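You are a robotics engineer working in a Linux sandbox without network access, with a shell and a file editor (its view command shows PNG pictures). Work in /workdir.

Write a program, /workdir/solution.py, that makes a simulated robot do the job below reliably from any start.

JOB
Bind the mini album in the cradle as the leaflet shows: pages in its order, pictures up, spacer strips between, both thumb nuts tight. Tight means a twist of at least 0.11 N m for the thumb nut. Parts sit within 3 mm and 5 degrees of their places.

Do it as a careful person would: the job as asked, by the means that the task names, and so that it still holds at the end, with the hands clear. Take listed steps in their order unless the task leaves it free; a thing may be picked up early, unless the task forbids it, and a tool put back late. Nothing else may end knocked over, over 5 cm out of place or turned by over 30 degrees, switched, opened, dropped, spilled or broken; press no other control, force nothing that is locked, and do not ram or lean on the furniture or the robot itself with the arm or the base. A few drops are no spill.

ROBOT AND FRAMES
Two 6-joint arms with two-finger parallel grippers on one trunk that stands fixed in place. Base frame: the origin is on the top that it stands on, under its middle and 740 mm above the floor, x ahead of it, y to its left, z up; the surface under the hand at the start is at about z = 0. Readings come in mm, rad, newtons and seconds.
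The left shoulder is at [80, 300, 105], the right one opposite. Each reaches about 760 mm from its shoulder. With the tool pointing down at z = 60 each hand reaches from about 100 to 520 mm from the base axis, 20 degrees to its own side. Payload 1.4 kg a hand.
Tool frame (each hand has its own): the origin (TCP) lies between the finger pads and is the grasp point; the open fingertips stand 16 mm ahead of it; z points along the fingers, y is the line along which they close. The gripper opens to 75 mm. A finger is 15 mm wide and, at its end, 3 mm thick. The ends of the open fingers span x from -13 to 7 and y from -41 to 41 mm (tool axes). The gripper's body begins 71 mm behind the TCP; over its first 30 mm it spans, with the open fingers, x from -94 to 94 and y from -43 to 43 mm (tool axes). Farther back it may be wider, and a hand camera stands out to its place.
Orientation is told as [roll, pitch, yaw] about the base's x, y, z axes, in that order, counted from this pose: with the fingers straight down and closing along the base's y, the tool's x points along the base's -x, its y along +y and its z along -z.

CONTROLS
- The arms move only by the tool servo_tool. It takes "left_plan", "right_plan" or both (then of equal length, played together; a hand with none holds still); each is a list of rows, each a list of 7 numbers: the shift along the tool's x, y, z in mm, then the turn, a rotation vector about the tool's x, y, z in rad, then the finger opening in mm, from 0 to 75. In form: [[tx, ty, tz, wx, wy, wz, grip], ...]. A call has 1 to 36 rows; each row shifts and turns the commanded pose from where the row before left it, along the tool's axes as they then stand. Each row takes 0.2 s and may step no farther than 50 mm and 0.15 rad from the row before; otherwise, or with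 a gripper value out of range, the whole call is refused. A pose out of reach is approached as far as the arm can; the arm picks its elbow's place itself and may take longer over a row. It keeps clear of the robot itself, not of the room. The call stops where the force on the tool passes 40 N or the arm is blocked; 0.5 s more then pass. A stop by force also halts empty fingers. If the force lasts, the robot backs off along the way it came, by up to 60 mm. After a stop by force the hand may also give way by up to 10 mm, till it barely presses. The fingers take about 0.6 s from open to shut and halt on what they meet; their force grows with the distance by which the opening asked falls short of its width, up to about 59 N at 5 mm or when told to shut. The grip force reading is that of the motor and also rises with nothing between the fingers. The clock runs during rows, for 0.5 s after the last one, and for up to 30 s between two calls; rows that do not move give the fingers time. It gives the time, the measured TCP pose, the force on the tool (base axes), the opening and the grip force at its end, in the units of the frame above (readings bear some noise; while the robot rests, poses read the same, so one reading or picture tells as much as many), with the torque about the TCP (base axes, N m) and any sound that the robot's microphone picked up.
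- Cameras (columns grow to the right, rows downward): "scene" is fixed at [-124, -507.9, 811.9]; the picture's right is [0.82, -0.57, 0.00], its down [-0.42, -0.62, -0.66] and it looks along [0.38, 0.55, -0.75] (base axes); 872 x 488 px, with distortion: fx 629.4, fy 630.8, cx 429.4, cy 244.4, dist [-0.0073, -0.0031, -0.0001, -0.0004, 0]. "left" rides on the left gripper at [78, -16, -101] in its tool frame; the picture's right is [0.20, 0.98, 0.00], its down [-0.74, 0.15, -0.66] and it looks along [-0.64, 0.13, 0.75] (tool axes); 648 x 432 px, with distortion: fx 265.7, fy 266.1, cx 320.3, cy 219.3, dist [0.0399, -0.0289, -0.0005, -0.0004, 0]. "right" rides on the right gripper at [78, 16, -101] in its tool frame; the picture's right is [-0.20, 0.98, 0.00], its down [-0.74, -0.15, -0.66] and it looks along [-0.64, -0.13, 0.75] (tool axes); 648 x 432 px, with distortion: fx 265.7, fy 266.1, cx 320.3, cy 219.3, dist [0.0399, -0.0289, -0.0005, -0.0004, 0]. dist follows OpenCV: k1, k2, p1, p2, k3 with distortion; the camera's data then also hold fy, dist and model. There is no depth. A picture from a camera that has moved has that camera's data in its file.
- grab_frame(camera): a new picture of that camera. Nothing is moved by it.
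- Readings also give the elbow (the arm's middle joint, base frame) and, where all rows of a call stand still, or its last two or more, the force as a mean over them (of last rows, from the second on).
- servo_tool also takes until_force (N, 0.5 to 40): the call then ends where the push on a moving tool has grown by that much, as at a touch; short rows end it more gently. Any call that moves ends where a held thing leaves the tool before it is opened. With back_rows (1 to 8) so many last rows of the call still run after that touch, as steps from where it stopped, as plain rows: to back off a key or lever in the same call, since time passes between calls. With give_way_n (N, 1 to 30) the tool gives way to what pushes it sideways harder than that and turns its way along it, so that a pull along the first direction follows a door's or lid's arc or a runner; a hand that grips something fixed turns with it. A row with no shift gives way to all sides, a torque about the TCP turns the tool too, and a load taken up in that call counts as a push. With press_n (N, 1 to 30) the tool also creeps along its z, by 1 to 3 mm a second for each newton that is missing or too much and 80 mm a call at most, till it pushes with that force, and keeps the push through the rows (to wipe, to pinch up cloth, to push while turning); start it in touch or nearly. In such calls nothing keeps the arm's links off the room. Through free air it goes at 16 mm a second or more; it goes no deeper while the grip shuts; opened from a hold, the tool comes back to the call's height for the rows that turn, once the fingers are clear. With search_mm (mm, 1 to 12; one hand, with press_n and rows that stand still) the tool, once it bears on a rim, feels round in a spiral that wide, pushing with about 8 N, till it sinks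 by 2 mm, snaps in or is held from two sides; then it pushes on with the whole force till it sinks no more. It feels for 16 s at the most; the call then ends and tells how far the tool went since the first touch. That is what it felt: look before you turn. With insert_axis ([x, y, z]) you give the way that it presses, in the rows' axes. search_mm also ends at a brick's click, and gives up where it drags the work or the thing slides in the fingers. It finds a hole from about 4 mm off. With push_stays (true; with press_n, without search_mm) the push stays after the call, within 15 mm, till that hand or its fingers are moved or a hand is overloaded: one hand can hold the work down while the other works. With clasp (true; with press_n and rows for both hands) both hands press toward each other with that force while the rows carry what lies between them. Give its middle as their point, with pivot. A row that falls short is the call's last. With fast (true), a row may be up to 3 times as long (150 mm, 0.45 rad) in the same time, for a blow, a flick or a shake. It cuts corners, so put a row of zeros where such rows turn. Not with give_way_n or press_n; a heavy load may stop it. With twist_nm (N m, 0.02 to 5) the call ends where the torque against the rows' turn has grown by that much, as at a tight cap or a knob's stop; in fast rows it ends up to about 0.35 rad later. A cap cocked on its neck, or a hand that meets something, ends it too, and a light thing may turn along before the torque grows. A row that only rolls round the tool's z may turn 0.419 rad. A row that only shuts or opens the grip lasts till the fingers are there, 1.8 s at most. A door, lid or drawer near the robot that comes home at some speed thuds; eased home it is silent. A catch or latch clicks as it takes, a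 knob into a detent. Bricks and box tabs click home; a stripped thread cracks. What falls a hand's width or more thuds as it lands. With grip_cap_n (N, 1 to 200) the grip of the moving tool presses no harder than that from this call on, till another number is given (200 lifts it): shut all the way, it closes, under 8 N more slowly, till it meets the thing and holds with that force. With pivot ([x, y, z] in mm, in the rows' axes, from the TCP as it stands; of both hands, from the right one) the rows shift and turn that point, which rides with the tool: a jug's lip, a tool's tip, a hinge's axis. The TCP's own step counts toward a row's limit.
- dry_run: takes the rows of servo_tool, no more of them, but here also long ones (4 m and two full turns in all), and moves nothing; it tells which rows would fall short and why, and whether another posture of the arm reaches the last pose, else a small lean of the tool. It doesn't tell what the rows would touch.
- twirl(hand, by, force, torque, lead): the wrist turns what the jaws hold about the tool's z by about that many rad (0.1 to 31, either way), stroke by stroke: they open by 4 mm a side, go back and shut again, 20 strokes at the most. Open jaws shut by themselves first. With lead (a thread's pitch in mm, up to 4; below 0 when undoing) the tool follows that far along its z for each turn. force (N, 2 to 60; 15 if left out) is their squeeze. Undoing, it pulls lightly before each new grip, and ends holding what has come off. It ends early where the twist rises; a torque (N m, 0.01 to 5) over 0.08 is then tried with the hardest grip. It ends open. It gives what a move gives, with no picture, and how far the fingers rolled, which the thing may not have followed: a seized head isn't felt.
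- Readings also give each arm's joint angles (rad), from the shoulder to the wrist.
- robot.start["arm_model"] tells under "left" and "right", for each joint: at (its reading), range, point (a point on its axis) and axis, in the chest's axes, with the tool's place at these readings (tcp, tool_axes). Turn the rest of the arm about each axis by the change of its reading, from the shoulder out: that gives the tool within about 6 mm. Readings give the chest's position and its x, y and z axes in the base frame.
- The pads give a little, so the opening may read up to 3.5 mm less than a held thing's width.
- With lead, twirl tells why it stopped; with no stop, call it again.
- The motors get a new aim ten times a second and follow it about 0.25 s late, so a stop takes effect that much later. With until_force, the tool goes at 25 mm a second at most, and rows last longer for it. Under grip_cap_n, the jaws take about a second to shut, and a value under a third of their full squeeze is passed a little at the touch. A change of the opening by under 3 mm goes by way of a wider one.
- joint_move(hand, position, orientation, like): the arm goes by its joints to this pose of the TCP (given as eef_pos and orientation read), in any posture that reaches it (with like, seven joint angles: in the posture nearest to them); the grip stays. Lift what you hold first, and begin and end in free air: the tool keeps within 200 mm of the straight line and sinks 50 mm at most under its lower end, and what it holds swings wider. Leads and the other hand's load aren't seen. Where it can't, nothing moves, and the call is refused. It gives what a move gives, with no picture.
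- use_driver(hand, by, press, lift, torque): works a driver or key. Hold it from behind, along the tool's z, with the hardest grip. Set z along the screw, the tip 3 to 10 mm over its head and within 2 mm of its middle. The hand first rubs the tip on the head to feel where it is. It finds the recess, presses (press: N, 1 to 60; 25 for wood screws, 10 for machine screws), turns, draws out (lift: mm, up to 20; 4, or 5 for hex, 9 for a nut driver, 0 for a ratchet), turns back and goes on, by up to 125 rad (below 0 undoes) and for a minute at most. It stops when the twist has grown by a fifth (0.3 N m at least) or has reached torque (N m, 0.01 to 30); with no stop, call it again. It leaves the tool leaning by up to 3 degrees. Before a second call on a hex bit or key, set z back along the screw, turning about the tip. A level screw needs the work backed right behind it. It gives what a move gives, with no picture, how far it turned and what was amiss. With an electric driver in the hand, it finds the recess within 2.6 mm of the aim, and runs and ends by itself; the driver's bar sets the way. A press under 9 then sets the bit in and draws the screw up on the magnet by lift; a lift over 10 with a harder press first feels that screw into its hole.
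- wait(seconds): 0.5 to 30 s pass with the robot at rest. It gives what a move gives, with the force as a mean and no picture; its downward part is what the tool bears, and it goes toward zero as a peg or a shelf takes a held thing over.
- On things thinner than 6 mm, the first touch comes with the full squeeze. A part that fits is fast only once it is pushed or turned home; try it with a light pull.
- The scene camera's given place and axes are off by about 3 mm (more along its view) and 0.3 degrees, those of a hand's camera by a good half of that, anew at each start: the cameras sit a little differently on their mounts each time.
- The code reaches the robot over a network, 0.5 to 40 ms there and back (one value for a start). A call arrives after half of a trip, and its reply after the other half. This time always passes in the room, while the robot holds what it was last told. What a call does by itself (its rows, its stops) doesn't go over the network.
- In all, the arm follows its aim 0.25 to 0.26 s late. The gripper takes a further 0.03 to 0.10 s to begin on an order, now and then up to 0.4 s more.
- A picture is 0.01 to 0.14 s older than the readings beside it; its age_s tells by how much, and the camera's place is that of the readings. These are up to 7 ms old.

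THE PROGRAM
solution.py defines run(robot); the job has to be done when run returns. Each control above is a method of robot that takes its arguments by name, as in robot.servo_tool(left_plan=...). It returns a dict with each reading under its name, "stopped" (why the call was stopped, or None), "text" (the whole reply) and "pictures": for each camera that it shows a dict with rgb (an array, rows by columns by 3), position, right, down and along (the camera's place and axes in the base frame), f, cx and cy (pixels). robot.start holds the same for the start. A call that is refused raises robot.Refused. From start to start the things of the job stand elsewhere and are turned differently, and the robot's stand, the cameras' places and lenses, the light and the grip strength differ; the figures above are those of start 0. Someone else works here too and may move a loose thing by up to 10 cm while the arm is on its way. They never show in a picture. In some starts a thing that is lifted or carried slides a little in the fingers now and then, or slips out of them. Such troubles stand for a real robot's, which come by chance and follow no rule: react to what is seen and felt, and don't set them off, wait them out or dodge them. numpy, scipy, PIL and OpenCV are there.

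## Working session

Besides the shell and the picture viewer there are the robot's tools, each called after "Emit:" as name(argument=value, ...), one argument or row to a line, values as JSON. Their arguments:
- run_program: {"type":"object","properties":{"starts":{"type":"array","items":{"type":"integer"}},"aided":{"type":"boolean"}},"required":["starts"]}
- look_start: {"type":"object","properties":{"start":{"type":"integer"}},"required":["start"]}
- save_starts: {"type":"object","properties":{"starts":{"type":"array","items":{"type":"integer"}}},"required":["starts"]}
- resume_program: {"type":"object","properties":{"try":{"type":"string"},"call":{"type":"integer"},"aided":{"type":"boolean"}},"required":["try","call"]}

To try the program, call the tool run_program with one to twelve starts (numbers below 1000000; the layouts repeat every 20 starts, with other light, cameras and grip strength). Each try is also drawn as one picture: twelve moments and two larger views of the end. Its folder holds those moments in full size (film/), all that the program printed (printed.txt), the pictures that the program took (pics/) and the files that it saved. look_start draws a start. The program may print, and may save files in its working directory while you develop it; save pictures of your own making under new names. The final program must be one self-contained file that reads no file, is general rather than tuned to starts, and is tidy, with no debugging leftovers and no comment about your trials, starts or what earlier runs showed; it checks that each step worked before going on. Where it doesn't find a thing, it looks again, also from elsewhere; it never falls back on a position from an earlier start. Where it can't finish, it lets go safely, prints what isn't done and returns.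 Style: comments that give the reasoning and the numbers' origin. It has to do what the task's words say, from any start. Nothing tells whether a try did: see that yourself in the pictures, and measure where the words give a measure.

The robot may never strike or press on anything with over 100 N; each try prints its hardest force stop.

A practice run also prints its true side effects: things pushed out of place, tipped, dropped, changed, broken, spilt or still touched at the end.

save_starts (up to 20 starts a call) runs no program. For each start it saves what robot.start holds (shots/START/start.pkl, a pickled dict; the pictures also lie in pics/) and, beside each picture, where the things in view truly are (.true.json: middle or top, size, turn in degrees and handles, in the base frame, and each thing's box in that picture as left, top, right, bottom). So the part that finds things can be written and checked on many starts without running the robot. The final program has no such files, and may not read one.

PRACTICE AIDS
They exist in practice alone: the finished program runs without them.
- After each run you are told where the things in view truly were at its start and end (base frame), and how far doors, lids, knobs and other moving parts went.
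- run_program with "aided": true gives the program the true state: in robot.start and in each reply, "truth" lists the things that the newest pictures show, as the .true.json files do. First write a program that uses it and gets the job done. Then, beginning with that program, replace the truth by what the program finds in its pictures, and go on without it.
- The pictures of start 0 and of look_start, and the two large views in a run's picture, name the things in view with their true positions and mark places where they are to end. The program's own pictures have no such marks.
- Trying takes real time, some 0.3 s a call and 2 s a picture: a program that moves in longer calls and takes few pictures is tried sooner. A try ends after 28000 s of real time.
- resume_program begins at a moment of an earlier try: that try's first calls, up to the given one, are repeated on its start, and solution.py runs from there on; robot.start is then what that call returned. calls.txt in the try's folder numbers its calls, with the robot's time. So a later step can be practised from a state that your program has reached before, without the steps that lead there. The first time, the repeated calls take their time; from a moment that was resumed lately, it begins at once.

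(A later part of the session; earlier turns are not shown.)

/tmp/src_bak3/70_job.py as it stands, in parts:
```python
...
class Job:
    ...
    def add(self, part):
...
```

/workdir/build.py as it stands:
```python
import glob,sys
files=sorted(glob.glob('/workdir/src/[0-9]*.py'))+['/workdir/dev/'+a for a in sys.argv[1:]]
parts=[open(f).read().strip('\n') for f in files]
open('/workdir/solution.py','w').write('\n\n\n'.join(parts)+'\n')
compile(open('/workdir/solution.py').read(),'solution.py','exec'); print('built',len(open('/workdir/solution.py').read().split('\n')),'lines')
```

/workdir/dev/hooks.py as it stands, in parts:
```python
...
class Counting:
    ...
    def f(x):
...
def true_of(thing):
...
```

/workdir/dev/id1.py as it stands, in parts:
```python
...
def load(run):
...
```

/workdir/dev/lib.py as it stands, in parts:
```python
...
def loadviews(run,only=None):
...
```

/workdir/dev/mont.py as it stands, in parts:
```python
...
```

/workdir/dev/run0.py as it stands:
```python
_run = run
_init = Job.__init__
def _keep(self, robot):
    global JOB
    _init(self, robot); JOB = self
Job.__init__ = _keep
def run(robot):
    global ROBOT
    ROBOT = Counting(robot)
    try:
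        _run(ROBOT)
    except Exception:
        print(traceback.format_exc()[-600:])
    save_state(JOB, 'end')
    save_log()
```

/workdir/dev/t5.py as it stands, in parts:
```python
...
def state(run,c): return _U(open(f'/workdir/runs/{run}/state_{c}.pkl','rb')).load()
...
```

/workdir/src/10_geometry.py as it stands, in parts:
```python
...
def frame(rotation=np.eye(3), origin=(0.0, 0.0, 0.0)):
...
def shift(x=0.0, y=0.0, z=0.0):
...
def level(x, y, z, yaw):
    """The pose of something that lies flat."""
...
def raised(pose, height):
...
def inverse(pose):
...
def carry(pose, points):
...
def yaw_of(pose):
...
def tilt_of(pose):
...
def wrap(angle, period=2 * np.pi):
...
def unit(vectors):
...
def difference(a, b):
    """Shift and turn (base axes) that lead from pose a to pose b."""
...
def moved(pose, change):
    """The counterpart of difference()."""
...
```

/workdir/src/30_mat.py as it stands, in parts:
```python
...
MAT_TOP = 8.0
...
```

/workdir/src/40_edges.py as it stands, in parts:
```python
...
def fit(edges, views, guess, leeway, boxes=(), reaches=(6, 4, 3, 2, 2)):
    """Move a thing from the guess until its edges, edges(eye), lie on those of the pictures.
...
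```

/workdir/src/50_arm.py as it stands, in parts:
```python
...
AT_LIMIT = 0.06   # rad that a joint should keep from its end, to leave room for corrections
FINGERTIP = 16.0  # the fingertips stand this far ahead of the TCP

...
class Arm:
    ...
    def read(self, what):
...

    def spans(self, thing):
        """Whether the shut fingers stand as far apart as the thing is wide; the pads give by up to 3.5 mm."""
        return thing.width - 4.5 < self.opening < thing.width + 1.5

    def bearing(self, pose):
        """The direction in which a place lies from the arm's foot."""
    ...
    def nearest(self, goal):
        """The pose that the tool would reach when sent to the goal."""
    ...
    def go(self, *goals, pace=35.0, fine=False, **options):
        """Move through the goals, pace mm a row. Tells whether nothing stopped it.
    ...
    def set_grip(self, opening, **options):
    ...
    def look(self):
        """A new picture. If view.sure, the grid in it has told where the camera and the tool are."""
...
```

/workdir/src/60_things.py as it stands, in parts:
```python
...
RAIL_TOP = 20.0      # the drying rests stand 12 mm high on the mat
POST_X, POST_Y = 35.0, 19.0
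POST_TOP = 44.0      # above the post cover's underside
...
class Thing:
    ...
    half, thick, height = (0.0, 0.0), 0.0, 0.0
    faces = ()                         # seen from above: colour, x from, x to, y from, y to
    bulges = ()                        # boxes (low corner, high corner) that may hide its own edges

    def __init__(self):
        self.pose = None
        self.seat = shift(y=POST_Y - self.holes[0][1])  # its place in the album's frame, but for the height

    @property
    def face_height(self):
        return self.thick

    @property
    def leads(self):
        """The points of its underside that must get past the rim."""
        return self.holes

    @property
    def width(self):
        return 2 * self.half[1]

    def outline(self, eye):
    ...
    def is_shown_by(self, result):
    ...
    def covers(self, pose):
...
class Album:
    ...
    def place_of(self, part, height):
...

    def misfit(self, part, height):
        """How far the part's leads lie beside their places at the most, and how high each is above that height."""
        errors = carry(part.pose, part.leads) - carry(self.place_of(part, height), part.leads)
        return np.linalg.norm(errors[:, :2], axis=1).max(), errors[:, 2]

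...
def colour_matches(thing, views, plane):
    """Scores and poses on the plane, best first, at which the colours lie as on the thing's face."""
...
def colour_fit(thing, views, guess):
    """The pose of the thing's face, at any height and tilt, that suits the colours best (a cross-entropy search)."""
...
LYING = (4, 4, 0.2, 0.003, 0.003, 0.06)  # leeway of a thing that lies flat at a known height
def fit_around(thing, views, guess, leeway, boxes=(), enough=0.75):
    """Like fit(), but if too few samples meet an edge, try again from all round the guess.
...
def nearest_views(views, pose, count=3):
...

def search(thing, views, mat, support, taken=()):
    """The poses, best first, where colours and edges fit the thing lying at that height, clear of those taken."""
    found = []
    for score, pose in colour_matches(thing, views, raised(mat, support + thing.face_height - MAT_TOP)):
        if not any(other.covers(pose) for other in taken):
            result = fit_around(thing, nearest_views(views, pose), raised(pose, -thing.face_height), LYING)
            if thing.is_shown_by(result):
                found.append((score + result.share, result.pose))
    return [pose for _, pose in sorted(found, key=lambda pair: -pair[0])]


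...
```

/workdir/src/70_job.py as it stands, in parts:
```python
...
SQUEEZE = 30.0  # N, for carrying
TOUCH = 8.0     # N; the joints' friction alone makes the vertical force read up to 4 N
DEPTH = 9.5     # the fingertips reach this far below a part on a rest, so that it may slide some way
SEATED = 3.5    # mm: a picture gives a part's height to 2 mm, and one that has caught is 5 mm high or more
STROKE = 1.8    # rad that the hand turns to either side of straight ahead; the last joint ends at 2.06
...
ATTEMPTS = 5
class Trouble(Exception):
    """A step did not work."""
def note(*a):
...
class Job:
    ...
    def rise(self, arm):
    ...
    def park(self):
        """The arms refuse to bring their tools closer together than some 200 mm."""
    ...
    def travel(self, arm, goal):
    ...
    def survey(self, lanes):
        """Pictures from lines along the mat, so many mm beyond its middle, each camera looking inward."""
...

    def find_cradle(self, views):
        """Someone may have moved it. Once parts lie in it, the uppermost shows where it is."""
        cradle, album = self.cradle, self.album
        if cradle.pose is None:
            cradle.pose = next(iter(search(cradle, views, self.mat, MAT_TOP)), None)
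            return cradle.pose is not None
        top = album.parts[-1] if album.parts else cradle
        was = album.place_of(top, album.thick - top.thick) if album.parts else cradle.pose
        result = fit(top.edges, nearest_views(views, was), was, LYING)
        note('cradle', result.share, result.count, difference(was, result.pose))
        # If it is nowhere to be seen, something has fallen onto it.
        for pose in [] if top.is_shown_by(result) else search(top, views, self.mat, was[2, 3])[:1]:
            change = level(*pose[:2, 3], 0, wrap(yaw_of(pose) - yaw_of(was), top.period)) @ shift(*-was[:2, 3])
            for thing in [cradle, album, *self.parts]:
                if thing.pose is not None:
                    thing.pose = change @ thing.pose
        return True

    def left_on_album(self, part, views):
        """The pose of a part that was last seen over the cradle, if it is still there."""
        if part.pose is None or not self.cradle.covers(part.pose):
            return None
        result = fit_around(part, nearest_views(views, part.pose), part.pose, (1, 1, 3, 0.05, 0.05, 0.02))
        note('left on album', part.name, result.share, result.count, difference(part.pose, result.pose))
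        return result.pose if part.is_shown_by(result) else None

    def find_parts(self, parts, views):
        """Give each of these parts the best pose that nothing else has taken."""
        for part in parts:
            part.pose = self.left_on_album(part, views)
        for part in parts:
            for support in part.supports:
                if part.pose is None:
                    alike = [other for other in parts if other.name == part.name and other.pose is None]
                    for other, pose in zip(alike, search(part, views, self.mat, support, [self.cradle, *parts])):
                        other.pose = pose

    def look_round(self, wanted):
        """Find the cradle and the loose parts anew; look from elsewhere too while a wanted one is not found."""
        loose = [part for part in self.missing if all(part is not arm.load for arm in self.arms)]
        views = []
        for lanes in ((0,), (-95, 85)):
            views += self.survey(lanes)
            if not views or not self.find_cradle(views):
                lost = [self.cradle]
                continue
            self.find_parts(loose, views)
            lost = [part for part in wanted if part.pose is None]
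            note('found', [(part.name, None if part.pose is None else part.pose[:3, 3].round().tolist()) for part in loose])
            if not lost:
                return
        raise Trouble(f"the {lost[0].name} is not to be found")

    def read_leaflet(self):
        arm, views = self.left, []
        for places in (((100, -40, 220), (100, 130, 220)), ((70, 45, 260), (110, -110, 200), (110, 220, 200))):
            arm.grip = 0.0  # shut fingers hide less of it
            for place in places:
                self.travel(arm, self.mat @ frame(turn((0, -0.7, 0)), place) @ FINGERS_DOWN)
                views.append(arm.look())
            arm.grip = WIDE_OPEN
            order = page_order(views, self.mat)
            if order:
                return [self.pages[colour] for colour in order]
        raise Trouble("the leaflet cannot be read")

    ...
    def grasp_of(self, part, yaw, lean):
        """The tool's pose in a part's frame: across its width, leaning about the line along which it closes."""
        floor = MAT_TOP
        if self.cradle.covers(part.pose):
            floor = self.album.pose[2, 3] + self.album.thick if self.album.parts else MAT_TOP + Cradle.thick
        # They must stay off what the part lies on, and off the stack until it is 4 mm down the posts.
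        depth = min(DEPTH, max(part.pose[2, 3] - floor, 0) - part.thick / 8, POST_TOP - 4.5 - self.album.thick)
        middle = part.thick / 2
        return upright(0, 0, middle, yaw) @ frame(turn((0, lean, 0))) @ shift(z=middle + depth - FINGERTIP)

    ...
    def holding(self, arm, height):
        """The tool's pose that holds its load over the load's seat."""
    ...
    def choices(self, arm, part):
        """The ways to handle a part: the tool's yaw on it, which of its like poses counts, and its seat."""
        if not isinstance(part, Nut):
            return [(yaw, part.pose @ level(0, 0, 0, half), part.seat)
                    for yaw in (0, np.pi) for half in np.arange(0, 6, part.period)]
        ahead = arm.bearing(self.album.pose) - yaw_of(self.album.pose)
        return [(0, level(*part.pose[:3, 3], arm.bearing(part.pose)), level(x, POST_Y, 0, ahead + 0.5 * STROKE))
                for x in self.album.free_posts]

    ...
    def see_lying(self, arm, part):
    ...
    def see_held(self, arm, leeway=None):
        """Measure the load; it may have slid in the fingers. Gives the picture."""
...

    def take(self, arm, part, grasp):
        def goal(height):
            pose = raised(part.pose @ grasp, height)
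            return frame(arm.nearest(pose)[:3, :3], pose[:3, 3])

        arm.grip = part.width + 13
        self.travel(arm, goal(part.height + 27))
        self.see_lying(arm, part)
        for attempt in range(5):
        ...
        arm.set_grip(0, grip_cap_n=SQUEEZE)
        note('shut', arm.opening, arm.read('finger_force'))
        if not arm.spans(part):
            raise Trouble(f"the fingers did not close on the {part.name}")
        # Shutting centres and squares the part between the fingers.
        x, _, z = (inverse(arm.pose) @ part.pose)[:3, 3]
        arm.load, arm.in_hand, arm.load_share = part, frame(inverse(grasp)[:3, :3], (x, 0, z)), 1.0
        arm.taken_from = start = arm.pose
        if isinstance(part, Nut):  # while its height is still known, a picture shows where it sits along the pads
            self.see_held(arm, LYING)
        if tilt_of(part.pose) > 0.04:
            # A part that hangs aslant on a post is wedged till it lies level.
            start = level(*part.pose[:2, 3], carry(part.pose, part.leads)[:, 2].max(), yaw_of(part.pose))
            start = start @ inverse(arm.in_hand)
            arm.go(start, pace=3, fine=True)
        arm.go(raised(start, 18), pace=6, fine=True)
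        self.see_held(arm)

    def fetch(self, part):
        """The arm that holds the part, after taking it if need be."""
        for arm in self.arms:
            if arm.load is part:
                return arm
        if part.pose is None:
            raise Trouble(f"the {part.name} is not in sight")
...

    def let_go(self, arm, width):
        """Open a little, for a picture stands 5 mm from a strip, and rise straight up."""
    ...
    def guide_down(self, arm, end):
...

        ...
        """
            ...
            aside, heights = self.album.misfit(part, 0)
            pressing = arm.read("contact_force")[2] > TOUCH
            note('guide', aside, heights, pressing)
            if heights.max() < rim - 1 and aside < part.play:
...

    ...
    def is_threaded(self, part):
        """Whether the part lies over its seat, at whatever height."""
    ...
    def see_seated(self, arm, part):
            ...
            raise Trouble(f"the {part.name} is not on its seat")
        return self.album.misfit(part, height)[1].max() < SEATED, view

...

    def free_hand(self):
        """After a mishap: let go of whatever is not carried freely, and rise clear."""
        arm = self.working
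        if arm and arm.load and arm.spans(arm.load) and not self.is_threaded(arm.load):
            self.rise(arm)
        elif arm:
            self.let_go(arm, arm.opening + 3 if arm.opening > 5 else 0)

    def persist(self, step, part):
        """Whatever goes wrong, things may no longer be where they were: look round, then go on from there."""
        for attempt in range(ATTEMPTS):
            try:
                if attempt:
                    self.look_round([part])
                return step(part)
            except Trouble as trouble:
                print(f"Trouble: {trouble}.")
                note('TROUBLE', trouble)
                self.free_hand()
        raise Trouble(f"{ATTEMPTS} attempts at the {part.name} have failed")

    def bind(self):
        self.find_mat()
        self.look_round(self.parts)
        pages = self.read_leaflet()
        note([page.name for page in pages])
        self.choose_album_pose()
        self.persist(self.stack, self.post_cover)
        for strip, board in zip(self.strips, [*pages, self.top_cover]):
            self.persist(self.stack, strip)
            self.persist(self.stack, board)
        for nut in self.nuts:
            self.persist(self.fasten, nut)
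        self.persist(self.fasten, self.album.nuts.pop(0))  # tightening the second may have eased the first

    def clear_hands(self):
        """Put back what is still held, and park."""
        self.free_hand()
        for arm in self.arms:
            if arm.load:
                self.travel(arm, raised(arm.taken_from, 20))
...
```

```bash
cd /workdir; python - <<'E'
p='src/60_things.py'; s=open(p).read()
a=s.index("def search(thing")
s=s[:a]+'''def fit_freely(thing, views, guess):
    """Like fit(), for a thing that may lie aslant at any height; that takes pictures from several sides."""
    return fit(thing.edges, views, guess, np.array(thing.tumble) / 3, reaches=(8, 6, 4, 3, 2, 2))


def search(thing, views, mat, support, taken=()):
    """The poses, best first, where colours and edges fit the thing lying at that height, clear of those taken."""
    found = []
    for score, pose in colour_matches(thing, views, raised(mat, support + thing.face_height - MAT_TOP)):
        if not any(other.covers(pose) for other in taken):
            near = nearest_views(views, pose)
            result = fit_around(thing, near, raised(pose, -thing.face_height), LYING)
            if thing.is_shown_by(result):
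                aslant = fit_freely(thing, near, result.pose)
                NOTE('search', thing.name, result.share, aslant.share, difference(result.pose, aslant.pose))
                found.append((score + result.share, (aslant if aslant.share > result.share + 0.12 else result).pose))
    return [pose for _, pose in sorted(found, key=lambda pair: -pair[0])]


def search_fallen(thing, views, mat, others):
    """The best pose of a thing that may have fallen onto anything, apart from the others of its kind."""
    def is_new(pose):
        return all(np.linalg.norm((pose - other.pose)[:2, 3]) > 6 for other in others if other.pose is not None)

    found = []
    for height in (15, 35, 60):  # about on the rests, on the cradle, on the album
        matches = [face for _, face in colour_matches(thing, views, raised(mat, height)) if is_new(face)]
        for face in matches[:3]:
            near = nearest_views(views, face, 5)
            result = fit_freely(thing, near, colour_fit(thing, near, face) @ shift(z=-thing.face_height))
            # Steeper than 50 degrees, the gripper's body would meet the table before the fingers met the thing.
            if thing.is_shown_by(result) and is_new(result.pose) and tilt_of(result.pose) < 0.9:
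                found.append(result)
    return max(found, key=lambda result: result.share).pose if found else None
'''
s=s.replace("NOTE(","note(")
s=s.replace('''        self.pose = None
        self.seat =''','''        self.pose = None
        self.misses = 0  # attempts at it that went wrong
        self.seat =''')
s=s.replace('''    def misfit(self, part, height):''','''    def spears(self, part):
        """Whether a post stands in one of the part's holes."""
        x, y, z = carry(inverse(self.pose) @ part.pose, part.holes).T
        return bool(self.parts) and np.any((np.hypot(np.abs(x) - POST_X, y - POST_Y) < 4) & (z < POST_TOP))

    def misfit(self, part, height):''')
open(p,'w').write(s)

p='src/50_arm.py'; s=open(p).read()
s=s.replace('''    def spans(self, thing):''','''    @property
    def presses(self):
        """Whether something holds the tool up."""
        return self.read("contact_force")[2] > TOUCH

    def spans(self, thing):''')
s=s.replace('''FINGERTIP = 16.0  #''','''TOUCH = 8.0       # N; the joints' friction alone makes the vertical force read up to 4 N
FINGERTIP = 16.0  #''')
open(p,'w').write(s)

p='src/70_job.py'; s=open(p).read()
s=s.replace('''TOUCH = 8.0     # N; the joints' friction alone makes the vertical force read up to 4 N
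''','')
s=s.replace('''            pressing = arm.read("contact_force")[2] > TOUCH
''','''            pressing = arm.presses
''')
s=s.replace('''            for thing in [cradle, album, *self.parts]:
''','''            for thing in [cradle, album, *self.parts]:  # the loose parts among them are sought anew
''')
a=s.index("    def find_parts("); b=s.index("    def read_leaflet(")
s=s[:a]+'''    def find_parts(self, parts, views):
        """Give each of these parts, in their order, the best pose that nothing else has taken."""
        for part in parts:
            part.pose = self.left_on_album(part, views)
        for part in parts:
            for support in part.supports:
                if part.pose is None:
                    alike = [other for other in parts if other.name == part.name and other.pose is None]
                    for other, pose in zip(alike, search(part, views, self.mat, support, [self.cradle, *parts])):
                        other.pose = pose

    def look_round(self, wanted):
        """Find the cradle and the loose parts anew; look from elsewhere too while a wanted one is not found.

        Of like parts, the wanted one is found last. So one that has fallen is cleared away first.
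        """
        loose = [part for part in self.missing if all(part is not arm.load for arm in self.arms)]
        loose.sort(key=lambda part: part in wanted)
        views, lost = [], [self.cradle]
        for lanes in ((0,), (-95, 85)):
            views += self.survey(lanes)
            if views and self.find_cradle(views):
                self.find_parts(loose, views)
                lost = [part for part in wanted if part.pose is None]
                note('found', [(part.name, None if part.pose is None else part.pose[:3, 3].round().tolist()) for part in loose])
                if not lost:
                    return
        for part in lost:
            if part is not self.cradle:
                part.pose = search_fallen(part, views, self.mat, [other for other in self.parts if other.name == part.name])
            if part.pose is None:
                raise Trouble(f"the {part.name} is not to be found")
            note('fallen', part.name, part.pose[:3, 3], np.degrees(tilt_of(part.pose)))

'''+s[b:]
a=s.index("        floor = MAT_TOP\n"); b=s.index("        middle = part.thick / 2")
s=s[:a]+'''        if isinstance(part, Nut):
            depth = -1.5  # beside its collar, just off what it stands on
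        elif abs(part.pose[2, 3] - RAIL_TOP) < 1 and tilt_of(part.pose) < 0.02:
            depth = min(DEPTH, POST_TOP - 4.5 - self.album.thick)  # off the stack until it is 4 mm down the posts
        else:
            depth = 2.0   # they bear lightly on whatever it lies on
'''+s[b:]
s=s.replace('''        return [(0, level(*part.pose[:3, 3], arm.bearing(part.pose)), level(x, POST_Y, 0, ahead + 0.5 * STROKE))
                for x in self.album.free_posts]''','''        aside = (0, 1.1, -1.1)[part.misses % 3]  # something beside the nut may have been in a finger's way
        pose = level(*part.pose[:3, 3], arm.bearing(part.pose) + aside)
        return [(0, pose, level(x, POST_Y, 0, ahead + 0.5 * STROKE)) for x in self.album.free_posts]''')
a=s.index("    def take(self"); b=s.index("    def fetch(self")
s=s[:a]+'''    def reach_for(self, arm, part, grasp):
        """Bring the open fingers down round the part."""
        def goal(height):
            pose = part.pose @ raised(grasp, height)
            return frame(arm.nearest(pose)[:3, :3], pose[:3, 3])

        arm.grip = part.width + 13
        self.travel(arm, goal(part.height + 27))
        self.see_lying(arm, part)
        for attempt in range(5):
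            # The rests' cross-bars, 4 mm high, lie 9 mm beside the parts: the fingers close in before they pass them.
            free = arm.go(goal(0 if attempt else 4), pace=8, fine=attempt > 0, until_force=2 * TOUCH)
            self.see_lying(arm, part)
            error = (goal(0) - arm.pose)[:3, 3]
            note('grasp error', error, arm.read('contact_force'))
            if arm.presses or not free:
                if carry(inverse(part.pose) @ arm.pose, (0, 0, FINGERTIP))[2] > part.thick / 2 + 2:
                    raise Trouble(f"the fingers met something beside the {part.name}")
                return
            if attempt and abs(error[2]) < 0.9 + 0.2 * attempt and np.linalg.norm(error[:2]) < 1.2 + 0.3 * attempt:
                return
            arm.grip = part.width + 8

    def take(self, arm, part, grasp):
        self.reach_for(arm, part, grasp)
        arm.set_grip(0, grip_cap_n=SQUEEZE)
        note('shut', arm.opening, arm.read('finger_force'))
        if not arm.spans(part):
            raise Trouble(f"the fingers did not close on the {part.name}")
        # Shutting centres and squares the part between the fingers.
        x, _, z = (inverse(arm.pose) @ part.pose)[:3, 3]
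        arm.load, arm.in_hand, arm.load_share = part, frame(inverse(grasp)[:3, :3], (x, 0, z)), 1.0
        arm.taken_from = start = arm.pose
        if isinstance(part, Nut):  # while its height is still known, a picture shows where it sits along the pads
            self.see_held(arm, LYING)
        elif self.album.spears(part):  # hanging aslant on a post, it is wedged till it lies level
            start = level(*part.pose[:2, 3], carry(part.pose, part.holes)[:, 2].max(), yaw_of(part.pose))
            start = start @ inverse(arm.in_hand)
            arm.go(start, pace=3, fine=True)
        arm.go(raised(start, 18), pace=6, fine=not arm.presses)  # in touch, the lag is not the friction's
        self.see_held(arm)

'''+s[b:]
s=s.replace("        return self.album.misfit(part, height)[1].max() < SEATED, view","        return np.abs(self.album.misfit(part, height)[1]).max() < SEATED, view")
a=s.index("    def free_hand(self"); b=s.index("    def bind(self")
s=s[:a]+'''    def free_hand(self):
        """After a mishap: rise clear, and let go of whatever is not carried freely."""
        arm = self.working
        if arm and arm.load and not self.is_threaded(arm.load):
            self.rise(arm)
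            if arm.spans(arm.load):
                return
        if arm:
            self.let_go(arm, arm.opening + 3 if arm.opening > 5 else 0)

    def put_back(self):
        for arm in self.arms:
            if arm.load:
                self.travel(arm, raised(arm.taken_from, 20))
                arm.go(raised(arm.taken_from, 1), pace=4, until_force=2 * TOUCH)
                self.let_go(arm, arm.load.width + 4)

    def persist(self, step, part):
        """Whatever goes wrong, things may no longer be where they were: look round, then go on from there."""
        for attempt in range(ATTEMPTS):
            try:
                if attempt in (2, 4):  # the hold itself may be at fault
                    self.put_back()
                if attempt:
                    self.look_round([part])
                return step(part)
            except Trouble as trouble:
                print(f"Trouble: {trouble}.")
                note('TROUBLE', trouble)
                part.misses += 1
                self.free_hand()
        raise Trouble(f"{ATTEMPTS} attempts at the {part.name} have failed")

'''+s[b:]
a=s.index("    def clear_hands(self")
s=s[:a]+'''    def clear_hands(self):
        self.free_hand()
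        self.put_back()
        self.park()
'''
open(p,'w').write(s)
E
cat > dev/drop1.py <<'E'
# full job; some parts are dropped on the way once, and some beliefs are shifted as if a thing had been moved
_set_on, _fetch = Job.set_on, Job.fetch
DONE = set()
def _dropping(self, arm, end):
    part = arm.load; k = self.parts.index(part)
    if k in DROPS and k not in DONE:
        DONE.add(k)
        self.rise(arm)
        a = arm.pose; b = shift(*self.album.pose[:2, 1] * -(35 + part.width / 2)) @ self.holding(arm, part.rim + 18)
        b = raised(b, max(0, a[2, 3] - b[2, 3])); d = difference(a, b); f = RNG.uniform(0, 0.7)
        if f > 0.1: arm.go(moved(a, d * f), pace=25)
        arm.grip = part.width + 12
        arm.go(moved(arm.pose, np.r_[unit(d[:3]) * 20, 0, 0, 0]), pace=20)
        arm.set_grip(0); part.pose = arm.pose @ arm.in_hand
        arm.look(); note('DROP', part.name, f, true_of(part))
    elif k in SHIFTS and k not in DONE:
        DONE.add(k)
        change = level(*self.cradle.pose[:2, 3] + RNG.uniform(-40, 40, 2), 0, RNG.uniform(-.4, .4)) @ shift(*-self.cradle.pose[:2, 3])
        for t in [self.cradle, self.album, *self.album.parts, *self.album.nuts]: t.pose = change @ t.pose
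        note('SHIFTED', change[:2, 3])
    _set_on(self, arm, end)
Job.set_on = _dropping
_run1 = run
def run(robot):
    global RNG, DROPS, SHIFTS
    RNG = np.random.default_rng(int(abs(robot.start['left_eef_pos'][0] * 1000 + robot.start['right_eef_pos'][2] * 77)))
    DROPS = {int(RNG.integers(0, 2)), int(RNG.integers(2, 6)), int(RNG.integers(6, 11)), int(RNG.integers(11, 13))}
    SHIFTS = {int(RNG.integers(0, 13))}
    _run1(robot)
E
python build.py hooks.py run0.py
```

```text
built 1874 lines
```

```bash
cd /workdir/dev; cat > t10.py <<'E'
from t5 import *
import lib
lib.note=lambda *a: None
for run,sl in (('033_start35',slice(160,166)),('033_start36',slice(177,183)),('032_start22',slice(174,180)),('034_start0',slice(-18,-12)),('034_start1',slice(-18,-12)),('034_start2',slice(-18,-12)),('034_start13',slice(-18,-12))):
    job=state(run,max(int(f.split('_')[-1][:-4]) for f in glob.glob(f'/workdir/runs/{run}/state_*.pkl')))
    V=[v for v in loadviews(run)[sl] if v.sure]
    c=job.cradle
    m=colour_matches(c,V,raised(job.mat,c.face_height))
    print(run,[(round(float(s),2),(p-c.pose)[:2,3].round(),np.degrees(wrap(yaw_of(p)-yaw_of(c.pose),np.pi)).round()) for s,p in m[:3]])
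    r=fit_around(c,nearest_views(V,c.pose),c.pose,LYING); print('   ',r.share, difference(c.pose,r.pose))
    print('   strips at album height',[p[:3,3].round() for p in search(job.strips[0],V,job.mat,35)], [p[:3,3].round() for p in search(job.strips[0],V,job.mat,41.4)])
E
python t10.py
```

```text
033_start35 []
    0.4467312348668281 [ 0.5  -0.34  0.03 -0.    0.    0.  ]
   strips at album height [] []
033_start36 []
    0.788218793828892 [-0.17  0.12 -0.16  0.   -0.   -0.  ]
   strips at album height [] []
032_start22 []
    0.7951977401129944 [-0.    0.19  0.04  0.   -0.   -0.  ]
   strips at album height [] []
034_start0 []
    0.657103825136612 [-0.08  0.25 -0.16  0.    0.    0.  ]
   strips at album height [array([ 195., -104.,   35.]), array([258., -72.,  35.]), array([250.,  21.,  35.]), array([249.,  33.,  35.])] [array([258., -81.,  41.]), array([250.,  36.,  41.])]
034_start1 []
    0.6547029702970297 [ 0.47 -0.05  0.04 -0.    0.    0.  ]
   strips at album height [array([391., -98.,  35.])] []
034_start2 []
    0.6586021505376344 [-0.21  0.14 -0.01  0.   -0.   -0.  ]
   strips at album height [array([ 389., -247.,   35.]), array([249., -79.,  35.])] [array([249., -76.,  41.])]
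034_start13 []
    0.7260869565217392 [-0.11  0.12 -0.1  -0.   -0.   -0.  ]
   strips at album height [array([287.,  75.,  35.]), array([442., -98.,  35.]), array([295.,  57.,  35.])] []
```

```bash
cd /workdir; python - <<'E'
p='src/70_job.py'; s=open(p).read()
a=s.index("    def find_cradle("); b=s.index("    def left_on_album(")
s=s[:a]+'''    def find_cradle(self, views):
        """Someone may have moved it. Once parts lie in it, the uppermost tells where it may be."""
        cradle, album = self.cradle, self.album
        if cradle.pose is None:
            cradle.pose = next(iter(search(cradle, views, self.mat, MAT_TOP)), None)
            return cradle.pose is not None

        def cradle_share(change):
            pose = change @ cradle.pose
            return fit(cradle.edges, nearest_views(views, pose), pose, LYING).share

        top = album.parts[-1] if album.parts else cradle
        was = album.place_of(top, album.thick - top.thick) if album.parts else cradle.pose
        result = fit_around(top, nearest_views(views, was), was, LYING)
        note('cradle', result.share, result.count, difference(was, result.pose))
        # It may also be where it was, hidden by something that has fallen onto it.
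        poses = [result.pose] if top.is_shown_by(result) else [was, *search(top, views, self.mat, was[2, 3])]
        change = max((level(*pose[:2, 3], 0, wrap(yaw_of(pose) - yaw_of(was), top.period)) @ shift(*-was[:2, 3])
                      for pose in poses), key=cradle_share)
        for thing in [cradle, album, *self.parts]:  # the loose parts among them are sought anew
            if thing.pose is not None:
                thing.pose = change @ thing.pose
        return True

'''+s[b:]
open(p,'w').write(s)
E
python build.py hooks.py run0.py
```

```text
built 1880 lines
```

Emit:
run_program(
  starts=[20,35,37,40,41,42,43,44],
  aided=true,
)

```text
start 20: the program ran to its end; ended at 802 s after 601 calls; force stops 0; side effects: none; picture: runs/035_start20/film.png
truly, at the start (base frame, mm): binding cradle middle [230.0, 20.0, 23.0], turned -90.0 degrees; post cover middle [225.0, -295.0, 42.0], turned -90.0 degrees; spacer strip middle [182.0, -145.0, 22.0], turned -89.0 degrees; album page middle [335.0, 181.0, 23.0], turned -87.0 degrees; spacer strip middle [236.0, -145.0, 22.0], turned -92.0 degrees; album page middle [225.0, 331.0, 23.0], turned -89.0 degrees; spacer strip middle [290.0, -145.0, 22.0], turned -90.0 degrees; album page middle [335.0, 331.0, 23.0], turned -91.0 degrees; spacer strip middle [344.0, -145.0, 22.0], turned -88.0 degrees; album page middle [225.0, 181.0, 23.0], turned -93.0 degrees; spacer strip middle [398.0, -145.0, 22.0], turned -91.0 degrees; patterned cover middle [335.0, -295.0, 22.0], turned -92.0 degrees; thumb nut middle [360.0, 55.0, 14.0], turned 90.0 degrees; thumb nut middle [351.0, -30.0, 14.0], turned -4.0 degrees; drying rest middle [280.0, 335.0, 14.0], turned -90.0 degrees; drying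 rest middle [280.0, -295.0, 14.0], turned -90.0 degrees
truly, at the end (base frame, mm): binding cradle middle [230.0, 20.0, 23.0], turned -90.0 degrees; post cover middle [230.0, 20.0, 54.0], turned -91.0 degrees; album page middle [230.0, 16.0, 42.0], turned -91.0 degrees; album page middle [230.0, 16.0, 48.0], turned -91.0 degrees; album page middle [230.0, 17.0, 55.0], turned -91.0 degrees; album page middle [230.0, 17.0, 61.0], turned -91.0 degrees; patterned cover middle [230.0, 21.0, 66.0], turned -91.0 degrees; thumb nut middle [249.0, 55.0, 74.0], turned 97.0 degrees; thumb nut middle [248.0, -15.0, 74.0], turned 41.0 degrees; drying rest middle [280.0, 335.0, 14.0], turned -90.0 degrees; drying rest middle [280.0, -295.0, 14.0], turned -90.0 degrees; drying rest middle [280.0, 185.0, 14.0], turned -90.0 degrees; drying rest middle [290.0, -145.0, 14.0], turned -90.0 degrees; napkin middle [208.0, -732.0, 23.0], its own corners [[228.0, -704.0, 2.0], [259.0, -773.0, 20.0], [283.0, -785.0, 47.0], [115.0, -799.0, 0.0]], 27% lying open; project board middle [290.0, 20.0, 4.0], turned -90.0 degrees; pen pot middle [595.0, -535.0, 49.0], turned 90.0 degrees
The album is bound and both nuts are tight.

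start 35: the program ran to its end; ended at 783 s after 594 calls; force stops 0; side effects: none; picture: runs/035_start35/film.png
truly, at the start (base frame, mm): binding cradle middle [234.0, 51.0, 23.0], turned 12.0 degrees; post cover middle [225.0, -245.0, 42.0], turned -90.0 degrees; spacer strip middle [182.0, -95.0, 22.0], turned -89.0 degrees; album page middle [335.0, 231.0, 23.0], turned -87.0 degrees; spacer strip middle [236.0, -95.0, 22.0], turned -92.0 degrees; album page middle [225.0, 381.0, 23.0], turned -89.0 degrees; spacer strip middle [290.0, -95.0, 22.0], turned -90.0 degrees; album page middle [335.0, 381.0, 23.0], turned -91.0 degrees; spacer strip middle [344.0, -95.0, 22.0], turned -88.0 degrees; album page middle [225.0, 231.0, 23.0], turned -93.0 degrees; spacer strip middle [398.0, -95.0, 22.0], turned -91.0 degrees; patterned cover middle [335.0, -245.0, 22.0], turned -92.0 degrees; thumb nut middle [360.0, 105.0, 14.0], turned 90.0 degrees; thumb nut middle [360.0, 35.0, 14.0], turned 90.0 degrees; drying rest middle [280.0, -245.0, 14.0], turned -90.0 degrees; drying rest middle [280.0, 235.0, 14.0], turned -90.0 degrees
truly, at the end (base frame, mm): binding cradle middle [234.0, 51.0, 23.0], turned 12.0 degrees; post cover middle [234.0, 51.0, 54.0], turned -168.0 degrees; spacer strip middle [238.0, 33.0, 56.0], turned -168.0 degrees; album page middle [230.0, 50.0, 42.0], turned -168.0 degrees; spacer strip middle [238.0, 32.0, 63.0], turned -168.0 degrees; album page middle [230.0, 51.0, 48.0], turned -168.0 degrees; spacer strip middle [239.0, 32.0, 43.0], turned -168.0 degrees; album page middle [230.0, 51.0, 55.0], turned -168.0 degrees; spacer strip middle [238.0, 33.0, 37.0], turned -169.0 degrees; album page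 middle [230.0, 51.0, 61.0], turned -168.0 degrees; spacer strip middle [239.0, 33.0, 50.0], turned -168.0 degrees; patterned cover middle [234.0, 51.0, 66.0], turned -168.0 degrees; thumb nut middle [273.0, 40.0, 74.0], turned 84.0 degrees; thumb nut middle [204.0, 26.0, 74.0], turned 81.0 degrees; drying rest middle [280.0, 385.0, 14.0], turned -90.0 degrees; drying rest middle [280.0, -245.0, 14.0], turned -90.0 degrees
The album is bound and both nuts are tight.

start 37: the program ran to its end; ended at 787 s after 600 calls; force stops 0; side effects: none; picture: runs/035_start37/film.png
truly, at the start (base frame, mm): binding cradle middle [230.0, 20.0, 23.0], turned -90.0 degrees; post cover middle [225.0, -295.0, 42.0], turned -90.0 degrees; spacer strip middle [182.0, -145.0, 22.0], turned -89.0 degrees; album page middle [335.0, 181.0, 23.0], turned -87.0 degrees; spacer strip middle [236.0, -145.0, 22.0], turned -92.0 degrees; album page middle [225.0, 331.0, 23.0], turned -89.0 degrees; spacer strip middle [290.0, -145.0, 22.0], turned -90.0 degrees; album page middle [335.0, 331.0, 23.0], turned -91.0 degrees; spacer strip middle [344.0, -145.0, 22.0], turned -88.0 degrees; album page middle [225.0, 181.0, 23.0], turned -93.0 degrees; spacer strip middle [398.0, -145.0, 22.0], turned -91.0 degrees; patterned cover middle [335.0, -295.0, 22.0], turned -92.0 degrees; thumb nut middle [368.0, 65.0, 14.0], turned -97.0 degrees; thumb nut middle [372.0, 3.0, 14.0], turned -136.0 degrees; drying rest middle [280.0, 335.0, 14.0], turned -90.0 degrees; drying rest middle [280.0, -295.0, 14.0], turned -90.0 degrees
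truly, at the end (base frame, mm): binding cradle middle [230.0, 20.0, 23.0], turned -90.0 degrees; post cover middle [230.0, 20.0, 54.0], turned -91.0 degrees; album page middle [230.0, 15.0, 42.0], turned -90.0 degrees; album page middle [230.0, 16.0, 48.0], turned -90.0 degrees; album page middle [229.0, 15.0, 55.0], turned -90.0 degrees; spacer strip middle [249.0, 20.0, 43.0], turned -90.0 degrees; album page middle [229.0, 15.0, 61.0], turned -90.0 degrees; patterned cover middle [230.0, 20.0, 66.0], turned -91.0 degrees; thumb nut middle [249.0, 55.0, 74.0], turned -99.0 degrees; thumb nut middle [248.0, -15.0, 74.0], turned -101.0 degrees; drying rest middle [280.0, 335.0, 14.0], turned -90.0 degrees; drying rest middle [280.0, -295.0, 14.0], turned -90.0 degrees; drying rest middle [280.0, 185.0, 14.0], turned -90.0 degrees; drying rest middle [290.0, -145.0, 14.0], turned -90.0 degrees; napkin middle [208.0, -732.0, 23.0], its own corners [[228.0, -704.0, 2.0], [259.0, -773.0, 20.0], [283.0, -785.0, 47.0], [115.0, -799.0, 0.0]], 27% lying open; project board middle [290.0, 20.0, 4.0], turned -90.0 degrees
The album is bound and both nuts are tight.

start 40: the program ran to its end; ended at 824 s after 634 calls; force stops 0; side effects: none; picture: runs/035_start40/film.png
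truly, at the start (base frame, mm): binding cradle middle [230.0, 20.0, 23.0], turned -90.0 degrees; post cover middle [225.0, -295.0, 42.0], turned -90.0 degrees; spacer strip middle [182.0, -145.0, 22.0], turned -89.0 degrees; album page middle [335.0, 181.0, 23.0], turned -87.0 degrees; spacer strip middle [236.0, -145.0, 22.0], turned -92.0 degrees; album page middle [225.0, 331.0, 23.0], turned -89.0 degrees; spacer strip middle [290.0, -145.0, 22.0], turned -90.0 degrees; album page middle [335.0, 331.0, 23.0], turned -91.0 degrees; spacer strip middle [344.0, -145.0, 22.0], turned -88.0 degrees; album page middle [225.0, 181.0, 23.0], turned -93.0 degrees; spacer strip middle [398.0, -145.0, 22.0], turned -91.0 degrees; patterned cover middle [335.0, -295.0, 22.0], turned -92.0 degrees; thumb nut middle [360.0, 55.0, 14.0], turned 90.0 degrees; thumb nut middle [351.0, -30.0, 14.0], turned -4.0 degrees; drying rest middle [280.0, 335.0, 14.0], turned -90.0 degrees; drying rest middle [280.0, -295.0, 14.0], turned -90.0 degrees
truly, at the end (base frame, mm): binding cradle middle [230.0, 20.0, 23.0], turned -90.0 degrees; post cover middle [230.0, 20.0, 54.0], turned -91.0 degrees; album page middle [230.0, 16.0, 42.0], turned -91.0 degrees; album page middle [230.0, 15.0, 48.0], turned -91.0 degrees; album page middle [230.0, 16.0, 55.0], turned -91.0 degrees; album page middle [230.0, 16.0, 61.0], turned -91.0 degrees; patterned cover middle [231.0, 20.0, 66.0], turned -91.0 degrees; thumb nut middle [249.0, 55.0, 74.0], turned 84.0 degrees; thumb nut middle [249.0, -15.0, 74.0], turned -45.0 degrees; drying rest middle [280.0, 335.0, 14.0], turned -90.0 degrees; drying rest middle [280.0, -295.0, 14.0], turned -90.0 degrees; drying rest middle [280.0, 185.0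, 14.0], turned -90.0 degrees; drying rest middle [290.0, -145.0, 14.0], turned -90.0 degrees; napkin middle [208.0, -732.0, 23.0], its own corners [[228.0, -704.0, 2.0], [259.0, -773.0, 20.0], [283.0, -785.0, 47.0], [115.0, -799.0, 0.0]], 27% lying open; project board middle [290.0, 20.0, 4.0], turned -90.0 degrees; pen pot middle [595.0, -535.0, 49.0], turned 90.0 degrees
The album is bound and both nuts are tight.

start 41: the program ran to its end; ended at 810 s after 640 calls; force stops 0; side effects: none; picture: runs/035_start41/film.png
truly, at the start (base frame, mm): binding cradle middle [248.0, 68.0, 23.0], turned 171.0 degrees; post cover middle [225.0, -245.0, 42.0], turned -90.0 degrees; spacer strip middle [182.0, -95.0, 22.0], turned -89.0 degrees; album page middle [335.0, 231.0, 23.0], turned -87.0 degrees; spacer strip middle [236.0, -95.0, 22.0], turned -92.0 degrees; album page middle [225.0, 381.0, 23.0], turned -89.0 degrees; spacer strip middle [290.0, -95.0, 22.0], turned -90.0 degrees; album page middle [335.0, 381.0, 23.0], turned -91.0 degrees; spacer strip middle [344.0, -95.0, 22.0], turned -88.0 degrees; album page middle [225.0, 231.0, 23.0], turned -93.0 degrees; spacer strip middle [398.0, -95.0, 22.0], turned -91.0 degrees; patterned cover middle [335.0, -245.0, 22.0], turned -92.0 degrees; thumb nut middle [360.0, 105.0, 14.0], turned 90.0 degrees; thumb nut middle [360.0, 35.0, 14.0], turned 90.0 degrees; drying rest middle [280.0, -245.0, 14.0], turned -90.0 degrees; drying rest middle [280.0, 235.0, 14.0], turned -90.0 degrees
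truly, at the end (base frame, mm): binding cradle middle [248.0, 68.0, 23.0], turned 171.0 degrees; post cover middle [249.0, 68.0, 54.0], turned -9.0 degrees; album page middle [253.0, 67.0, 42.0], turned -9.0 degrees; album page middle [253.0, 66.0, 48.0], turned -9.0 degrees; album page middle [253.0, 66.0, 55.0], turned -9.0 degrees; album page middle [253.0, 67.0, 61.0], turned -9.0 degrees; patterned cover middle [249.0, 67.0, 66.0], turned -9.0 degrees; thumb nut middle [286.0, 81.0, 74.0], turned 92.0 degrees; thumb nut middle [217.0, 92.0, 74.0], turned 97.0 degrees; drying rest middle [280.0, 385.0, 14.0], turned -90.0 degrees; drying rest middle [280.0, -245.0, 14.0], turned -90.0 degrees; drying rest middle [280.0, 235.0, 14.0], turned -90.0 degrees; drying rest middle [290.0, -95.0, 14.0], turned -90.0 degrees; napkin middle [208.0, -682.0, 23.0], its own corners [[228.0, -654.0, 2.0], [259.0, -723.0, 20.0], [283.0, -735.0, 47.0], [115.0, -749.0, 0.0]], 27% lying open; project board middle [290.0, 70.0, 4.0], turned -90.0 degrees; pen pot middle [595.0, -485.0, 49.0], turned 90.0 degrees
The album is bound and both nuts are tight.

start 42: the program ran to its end; ended at 777 s after 604 calls; force stops 0; side effects: none; picture: runs/035_start42/film.png
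truly, at the start (base frame, mm): binding cradle middle [230.0, -80.0, 23.0], turned -90.0 degrees; post cover middle [225.0, -395.0, 42.0], turned -90.0 degrees; spacer strip middle [182.0, -245.0, 22.0], turned -89.0 degrees; album page middle [335.0, 81.0, 23.0], turned -87.0 degrees; spacer strip middle [236.0, -245.0, 22.0], turned -92.0 degrees; album page middle [225.0, 231.0, 23.0], turned -89.0 degrees; spacer strip middle [290.0, -245.0, 22.0], turned -90.0 degrees; album page middle [335.0, 231.0, 23.0], turned -91.0 degrees; spacer strip middle [344.0, -245.0, 22.0], turned -88.0 degrees; album page middle [225.0, 81.0, 23.0], turned -93.0 degrees; spacer strip middle [398.0, -245.0, 22.0], turned -91.0 degrees; patterned cover middle [335.0, -395.0, 22.0], turned -92.0 degrees; thumb nut middle [351.0, -28.0, 14.0], turned 14.0 degrees; thumb nut middle [367.0, -130.0, 14.0], turned -36.0 degrees; drying rest middle [290.0, -245.0, 14.0], turned -90.0 degrees; drying rest middle [280.0, 235.0, 14.0], turned -90.0 degrees
truly, at the end (base frame, mm): binding cradle middle [230.0, -80.0, 23.0], turned -90.0 degrees; post cover middle [230.0, -79.0, 54.0], turned -91.0 degrees; spacer strip middle [249.0, -80.0, 56.0], turned -91.0 degrees; album page middle [230.0, -84.0, 42.0], turned -91.0 degrees; spacer strip middle [249.0, -79.0, 63.0], turned -91.0 degrees; album page middle [230.0, -85.0, 48.0], turned -91.0 degrees; spacer strip middle [248.0, -80.0, 50.0], turned 89.0 degrees; album page middle [229.0, -84.0, 55.0], turned -91.0 degrees; spacer strip middle [249.0, -80.0, 43.0], turned -91.0 degrees; album page middle [229.0, -84.0, 61.0], turned -91.0 degrees; patterned cover middle [230.0, -80.0, 66.0], turned -91.0 degrees; thumb nut middle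 [249.0, -45.0, 74.0], turned 41.0 degrees; thumb nut middle [248.0, -115.0, 74.0], turned 3.0 degrees; drying rest middle [280.0, -395.0, 14.0], turned -90.0 degrees; drying rest middle [290.0, -245.0, 14.0], turned -90.0 degrees; drying rest middle [280.0, 235.0, 14.0], turned -90.0 degrees
The album is bound and both nuts are tight.

start 43: the program ran to its end; ended at 100 s after 47 calls; force stops 0; side effects: none; picture: runs/035_start43/film.png
truly, at the start (base frame, mm): binding cradle middle [280.0, 20.0, 23.0], turned -90.0 degrees; post cover middle [275.0, -295.0, 42.0], turned -90.0 degrees; spacer strip middle [232.0, -145.0, 22.0], turned -89.0 degrees; album page middle [385.0, 181.0, 23.0], turned -87.0 degrees; spacer strip middle [286.0, -145.0, 22.0], turned -92.0 degrees; album page middle [275.0, 331.0, 23.0], turned -89.0 degrees; spacer strip middle [340.0, -145.0, 22.0], turned -90.0 degrees; album page middle [385.0, 331.0, 23.0], turned -91.0 degrees; spacer strip middle [394.0, -145.0, 22.0], turned -88.0 degrees; album page middle [275.0, 181.0, 23.0], turned -93.0 degrees; spacer strip middle [448.0, -145.0, 22.0], turned -91.0 degrees; patterned cover middle [385.0, -295.0, 22.0], turned -92.0 degrees; thumb nut middle [410.0, 55.0, 14.0], turned 90.0 degrees; thumb nut middle [410.0, -15.0, 14.0], turned 90.0 degrees; drying rest middle [330.0, -295.0, 14.0], turned -90.0 degrees; drying rest middle [330.0, 335.0, 14.0], turned -90.0 degrees
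truly, at the end (base frame, mm): binding cradle middle [280.0, 20.0, 23.0], turned -90.0 degrees; post cover middle [275.0, -295.0, 42.0], turned -90.0 degrees; spacer strip middle [232.0, -145.0, 22.0], turned -89.0 degrees; album page middle [385.0, 181.0, 23.0], turned -87.0 degrees; spacer strip middle [286.0, -145.0, 22.0], turned -92.0 degrees; album page middle [275.0, 331.0, 23.0], turned -89.0 degrees; spacer strip middle [340.0, -145.0, 22.0], turned -90.0 degrees; album page middle [385.0, 331.0, 23.0], turned -91.0 degrees; spacer strip middle [394.0, -145.0, 22.0], turned -88.0 degrees; album page middle [275.0, 181.0, 23.0], turned -93.0 degrees; spacer strip middle [448.0, -145.0, 22.0], turned -91.0 degrees; patterned cover middle [385.0, -295.0, 22.0], turned -92.0 degrees; thumb nut middle [410.0, 55.0, 14.0], turned 90.0 degrees; thumb nut middle [410.0, -15.0, 14.0], turned 90.0 degrees; drying rest middle [330.0, 335.0, 14.0], turned -90.0 degrees; drying rest middle [330.0, -295.0, 14.0], turned -90.0 degrees
Stopped: the yellow page is not to be found.
Not done: post cover, patterned cover, red page, yellow page, green page, blue page, spacer strip, spacer strip, spacer strip, spacer strip, spacer strip, thumb nut, thumb nut.

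start 44: the program ran to its end; ended at 885 s after 714 calls; force stops 0; side effects: none; picture: runs/035_start44/film.png
truly, at the start (base frame, mm): binding cradle middle [280.0, 70.0, 23.0], turned -90.0 degrees; post cover middle [275.0, -245.0, 42.0], turned -90.0 degrees; spacer strip middle [232.0, -95.0, 22.0], turned -89.0 degrees; album page middle [385.0, 231.0, 23.0], turned -87.0 degrees; spacer strip middle [286.0, -95.0, 22.0], turned -92.0 degrees; album page middle [275.0, 381.0, 23.0], turned -89.0 degrees; spacer strip middle [340.0, -95.0, 22.0], turned -90.0 degrees; album page middle [385.0, 381.0, 23.0], turned -91.0 degrees; spacer strip middle [394.0, -95.0, 22.0], turned -88.0 degrees; album page middle [275.0, 231.0, 23.0], turned -93.0 degrees; spacer strip middle [448.0, -95.0, 22.0], turned -91.0 degrees; patterned cover middle [385.0, -245.0, 22.0], turned -92.0 degrees; thumb nut middle [410.0, 105.0, 14.0], turned 90.0 degrees; thumb nut middle [391.0, 34.0, 14.0], turned -76.0 degrees; drying rest middle [330.0, -245.0, 14.0], turned -90.0 degrees; drying rest middle [330.0, 235.0, 14.0], turned -90.0 degrees
truly, at the end (base frame, mm): binding cradle middle [280.0, 70.0, 23.0], turned -90.0 degrees; post cover middle [281.0, 70.0, 54.0], turned -90.0 degrees; album page middle [281.0, 64.0, 42.0], turned -90.0 degrees; album page middle [281.0, 65.0, 48.0], turned -90.0 degrees; album page middle [281.0, 64.0, 55.0], turned -90.0 degrees; album page middle [281.0, 65.0, 61.0], turned -90.0 degrees; patterned cover middle [281.0, 69.0, 66.0], turned -91.0 degrees; thumb nut middle [300.0, 105.0, 74.0], turned 84.0 degrees; thumb nut middle [299.0, 35.0, 74.0], turned -70.0 degrees; drying rest middle [330.0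, 385.0, 14.0], turned -90.0 degrees; drying rest middle [330.0, -245.0, 14.0], turned -90.0 degrees; drying rest middle [330.0, 235.0, 14.0], turned -90.0 degrees; drying rest middle [340.0, -95.0, 14.0], turned -90.0 degrees; napkin middle [258.0, -682.0, 23.0], its own corners [[278.0, -654.0, 2.0], [309.0, -723.0, 20.0], [333.0, -735.0, 47.0], [165.0, -749.0, 0.0]], 27% lying open; project board middle [340.0, 70.0, 4.0], turned -90.0 degrees; napkin middle [43.0, -669.0, 21.0], its own corners [[53.0, -625.0, 0.0], [96.0, -715.0, 7.0], [-23.0, -782.0, 0.0], [-70.0, -616.0, 0.0]], 35% lying open
Trouble: the thumb nut did not come down tight.
Trouble: the thumb nut is not on its post.
The album is bound and both nuts are tight.
```

```bash
cd /workdir/runs; cut -c1-200 035_start43/notes.txt | grep -E "search|found" | tail -16; echo; grep -B14 -A3 TROUBLE 035_start44/notes.txt | grep -v -E "search|found| true " | cut -c1-190
```

```text
#8 c16 18s search thumb nut 0.94 0.95 [ 0.13 -0.23 -0.41 -0. 0. -0. ]
#8 c16 18s search thumb nut 0.91 0.92 [ 0.31 -0.28 -0.87 -0. 0. -0. ]
#8 c16 18s found [('post cover', [276.0, -285.0, 20.0]), ('patterned cover', [386.0, -284.0, 20.0]), ('red page', [385.0, 196.0, 20.0]), ('yellow page', None), ('green page', None), ('blue page', [275
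#20 c42 70s search post cover 0.87 0.85 [ 0.08 0.06 -0.39 0.08 -0.23 0. ]
#20 c42 70s search patterned cover 0.91 0.90 [ 0. 0.03 -0.13 0.15 0.64 -0.01]
#20 c42 70s search red page 0.98 0.98 [-0.04 -0.05 -0.01 -0.52 1.35 -0.03]
#20 c42 70s search blue page 0.96 0.97 [-0.01 -0.02 0.15 -0.26 1.57 -0.01]
#20 c42 70s search spacer strip 0.94 0.94 [ 0.07 0.04 -0.15 -0.06 -1.11 0.01]
#20 c42 70s search spacer strip 0.98 0.98 [-0.01 0.02 -0.09 0.02 0.23 -0.02]
#20 c42 70s search spacer strip 0.99 0.99 [-0.14 0.05 -0.21 -0.11 2.52 0.01]
#20 c42 70s search spacer strip 0.97 0.96 [ 0. 0.03 -0. -0.04 0.02 -0.01]
#20 c42 70s search spacer strip 0.97 0.97 [ 0.22 -0.01 -0.19 -0.1 -3.47 0.01]
#20 c42 70s search thumb nut 0.88 0.87 [-0. 0.02 0.08 0. 0. -0. ]
#20 c42 70s search thumb nut 0.64 0.55 [-0.49 0. -0.71 -0. -0. 0. ]
#20 c42 70s search thumb nut 0.74 0.74 [ 0.02 -0.27 -0.55 0. 0. 0. ]
#20 c42 70s found [('post cover', [276.0, -285.0, 20.0]), ('patterned cover', [386.0, -284.0, 20.0]), ('red page', [385.0, 196.0, 20.0]), ('yellow page', None), ('green page', None), ('blue page', [27

#255 c616 764s nut True 2 0.85 132 [34.54 20.72 36.14] [34.73 20.62 55.17]
#255 c618 774s STOP servo_tool stopped in row 27 (left hand): the torque grew by the amount asked; the commanded pose is now the measured one
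#255 c618 774s turned [-0.02 -0.03 -0.06] [-2.7 3.7 -0.2] -2.93
#256 c620 775s nut True 2 0.95 132 [34.65 20.43 36.37] [34.97 19.56 55.32]
#257 c622 778s nut True 2 0.85 132 [35.05 19.92 35.59] [34.55 18.93 54. ]
#258 c624 779s nut True 2 0.83 132 [35.03 19.83 35.6 ] [35.15 19.72 55.2 ]
#258 c626 782s STOP servo_tool stopped in row 4 (left hand): the torque grew by the amount asked; the commanded pose is now the measured one
#258 c626 782s turned [ 0.04 -0.01 -0.09] [ 3.5 -3.8 2.6] 0.03
#259 c630 785s nut True 2 0.76 132 [36.71 18.3 39.42] [34.45 19.06 78.6 ]
#259 c630 785s TROUBLE the thumb nut did not come down tight
#265 c647 808s cradle 0.74 293 [-0.32 4.84 -0.01 0.01 -0. 0.16]
#265 c647 808s left on album thumb nut 0.93 126 [ 0.99 -2.24 -3.81 2.49 1.41 0. ]
#266 c649 811s nut True 1 0.91 66 [39.33 19.04 36.44] [38.28 20.6 75.22]
#266 c649 811s TROUBLE the thumb nut is not on its post
#272 c666 833s cradle 0.73 316 [-0.05 -4.98 0.08 0. -0.03 -0.1 ]
#272 c666 833s left on album thumb nut 0.71 132 [ 0.79 0.9 3.95 -0.71 1.23 0.01]
```

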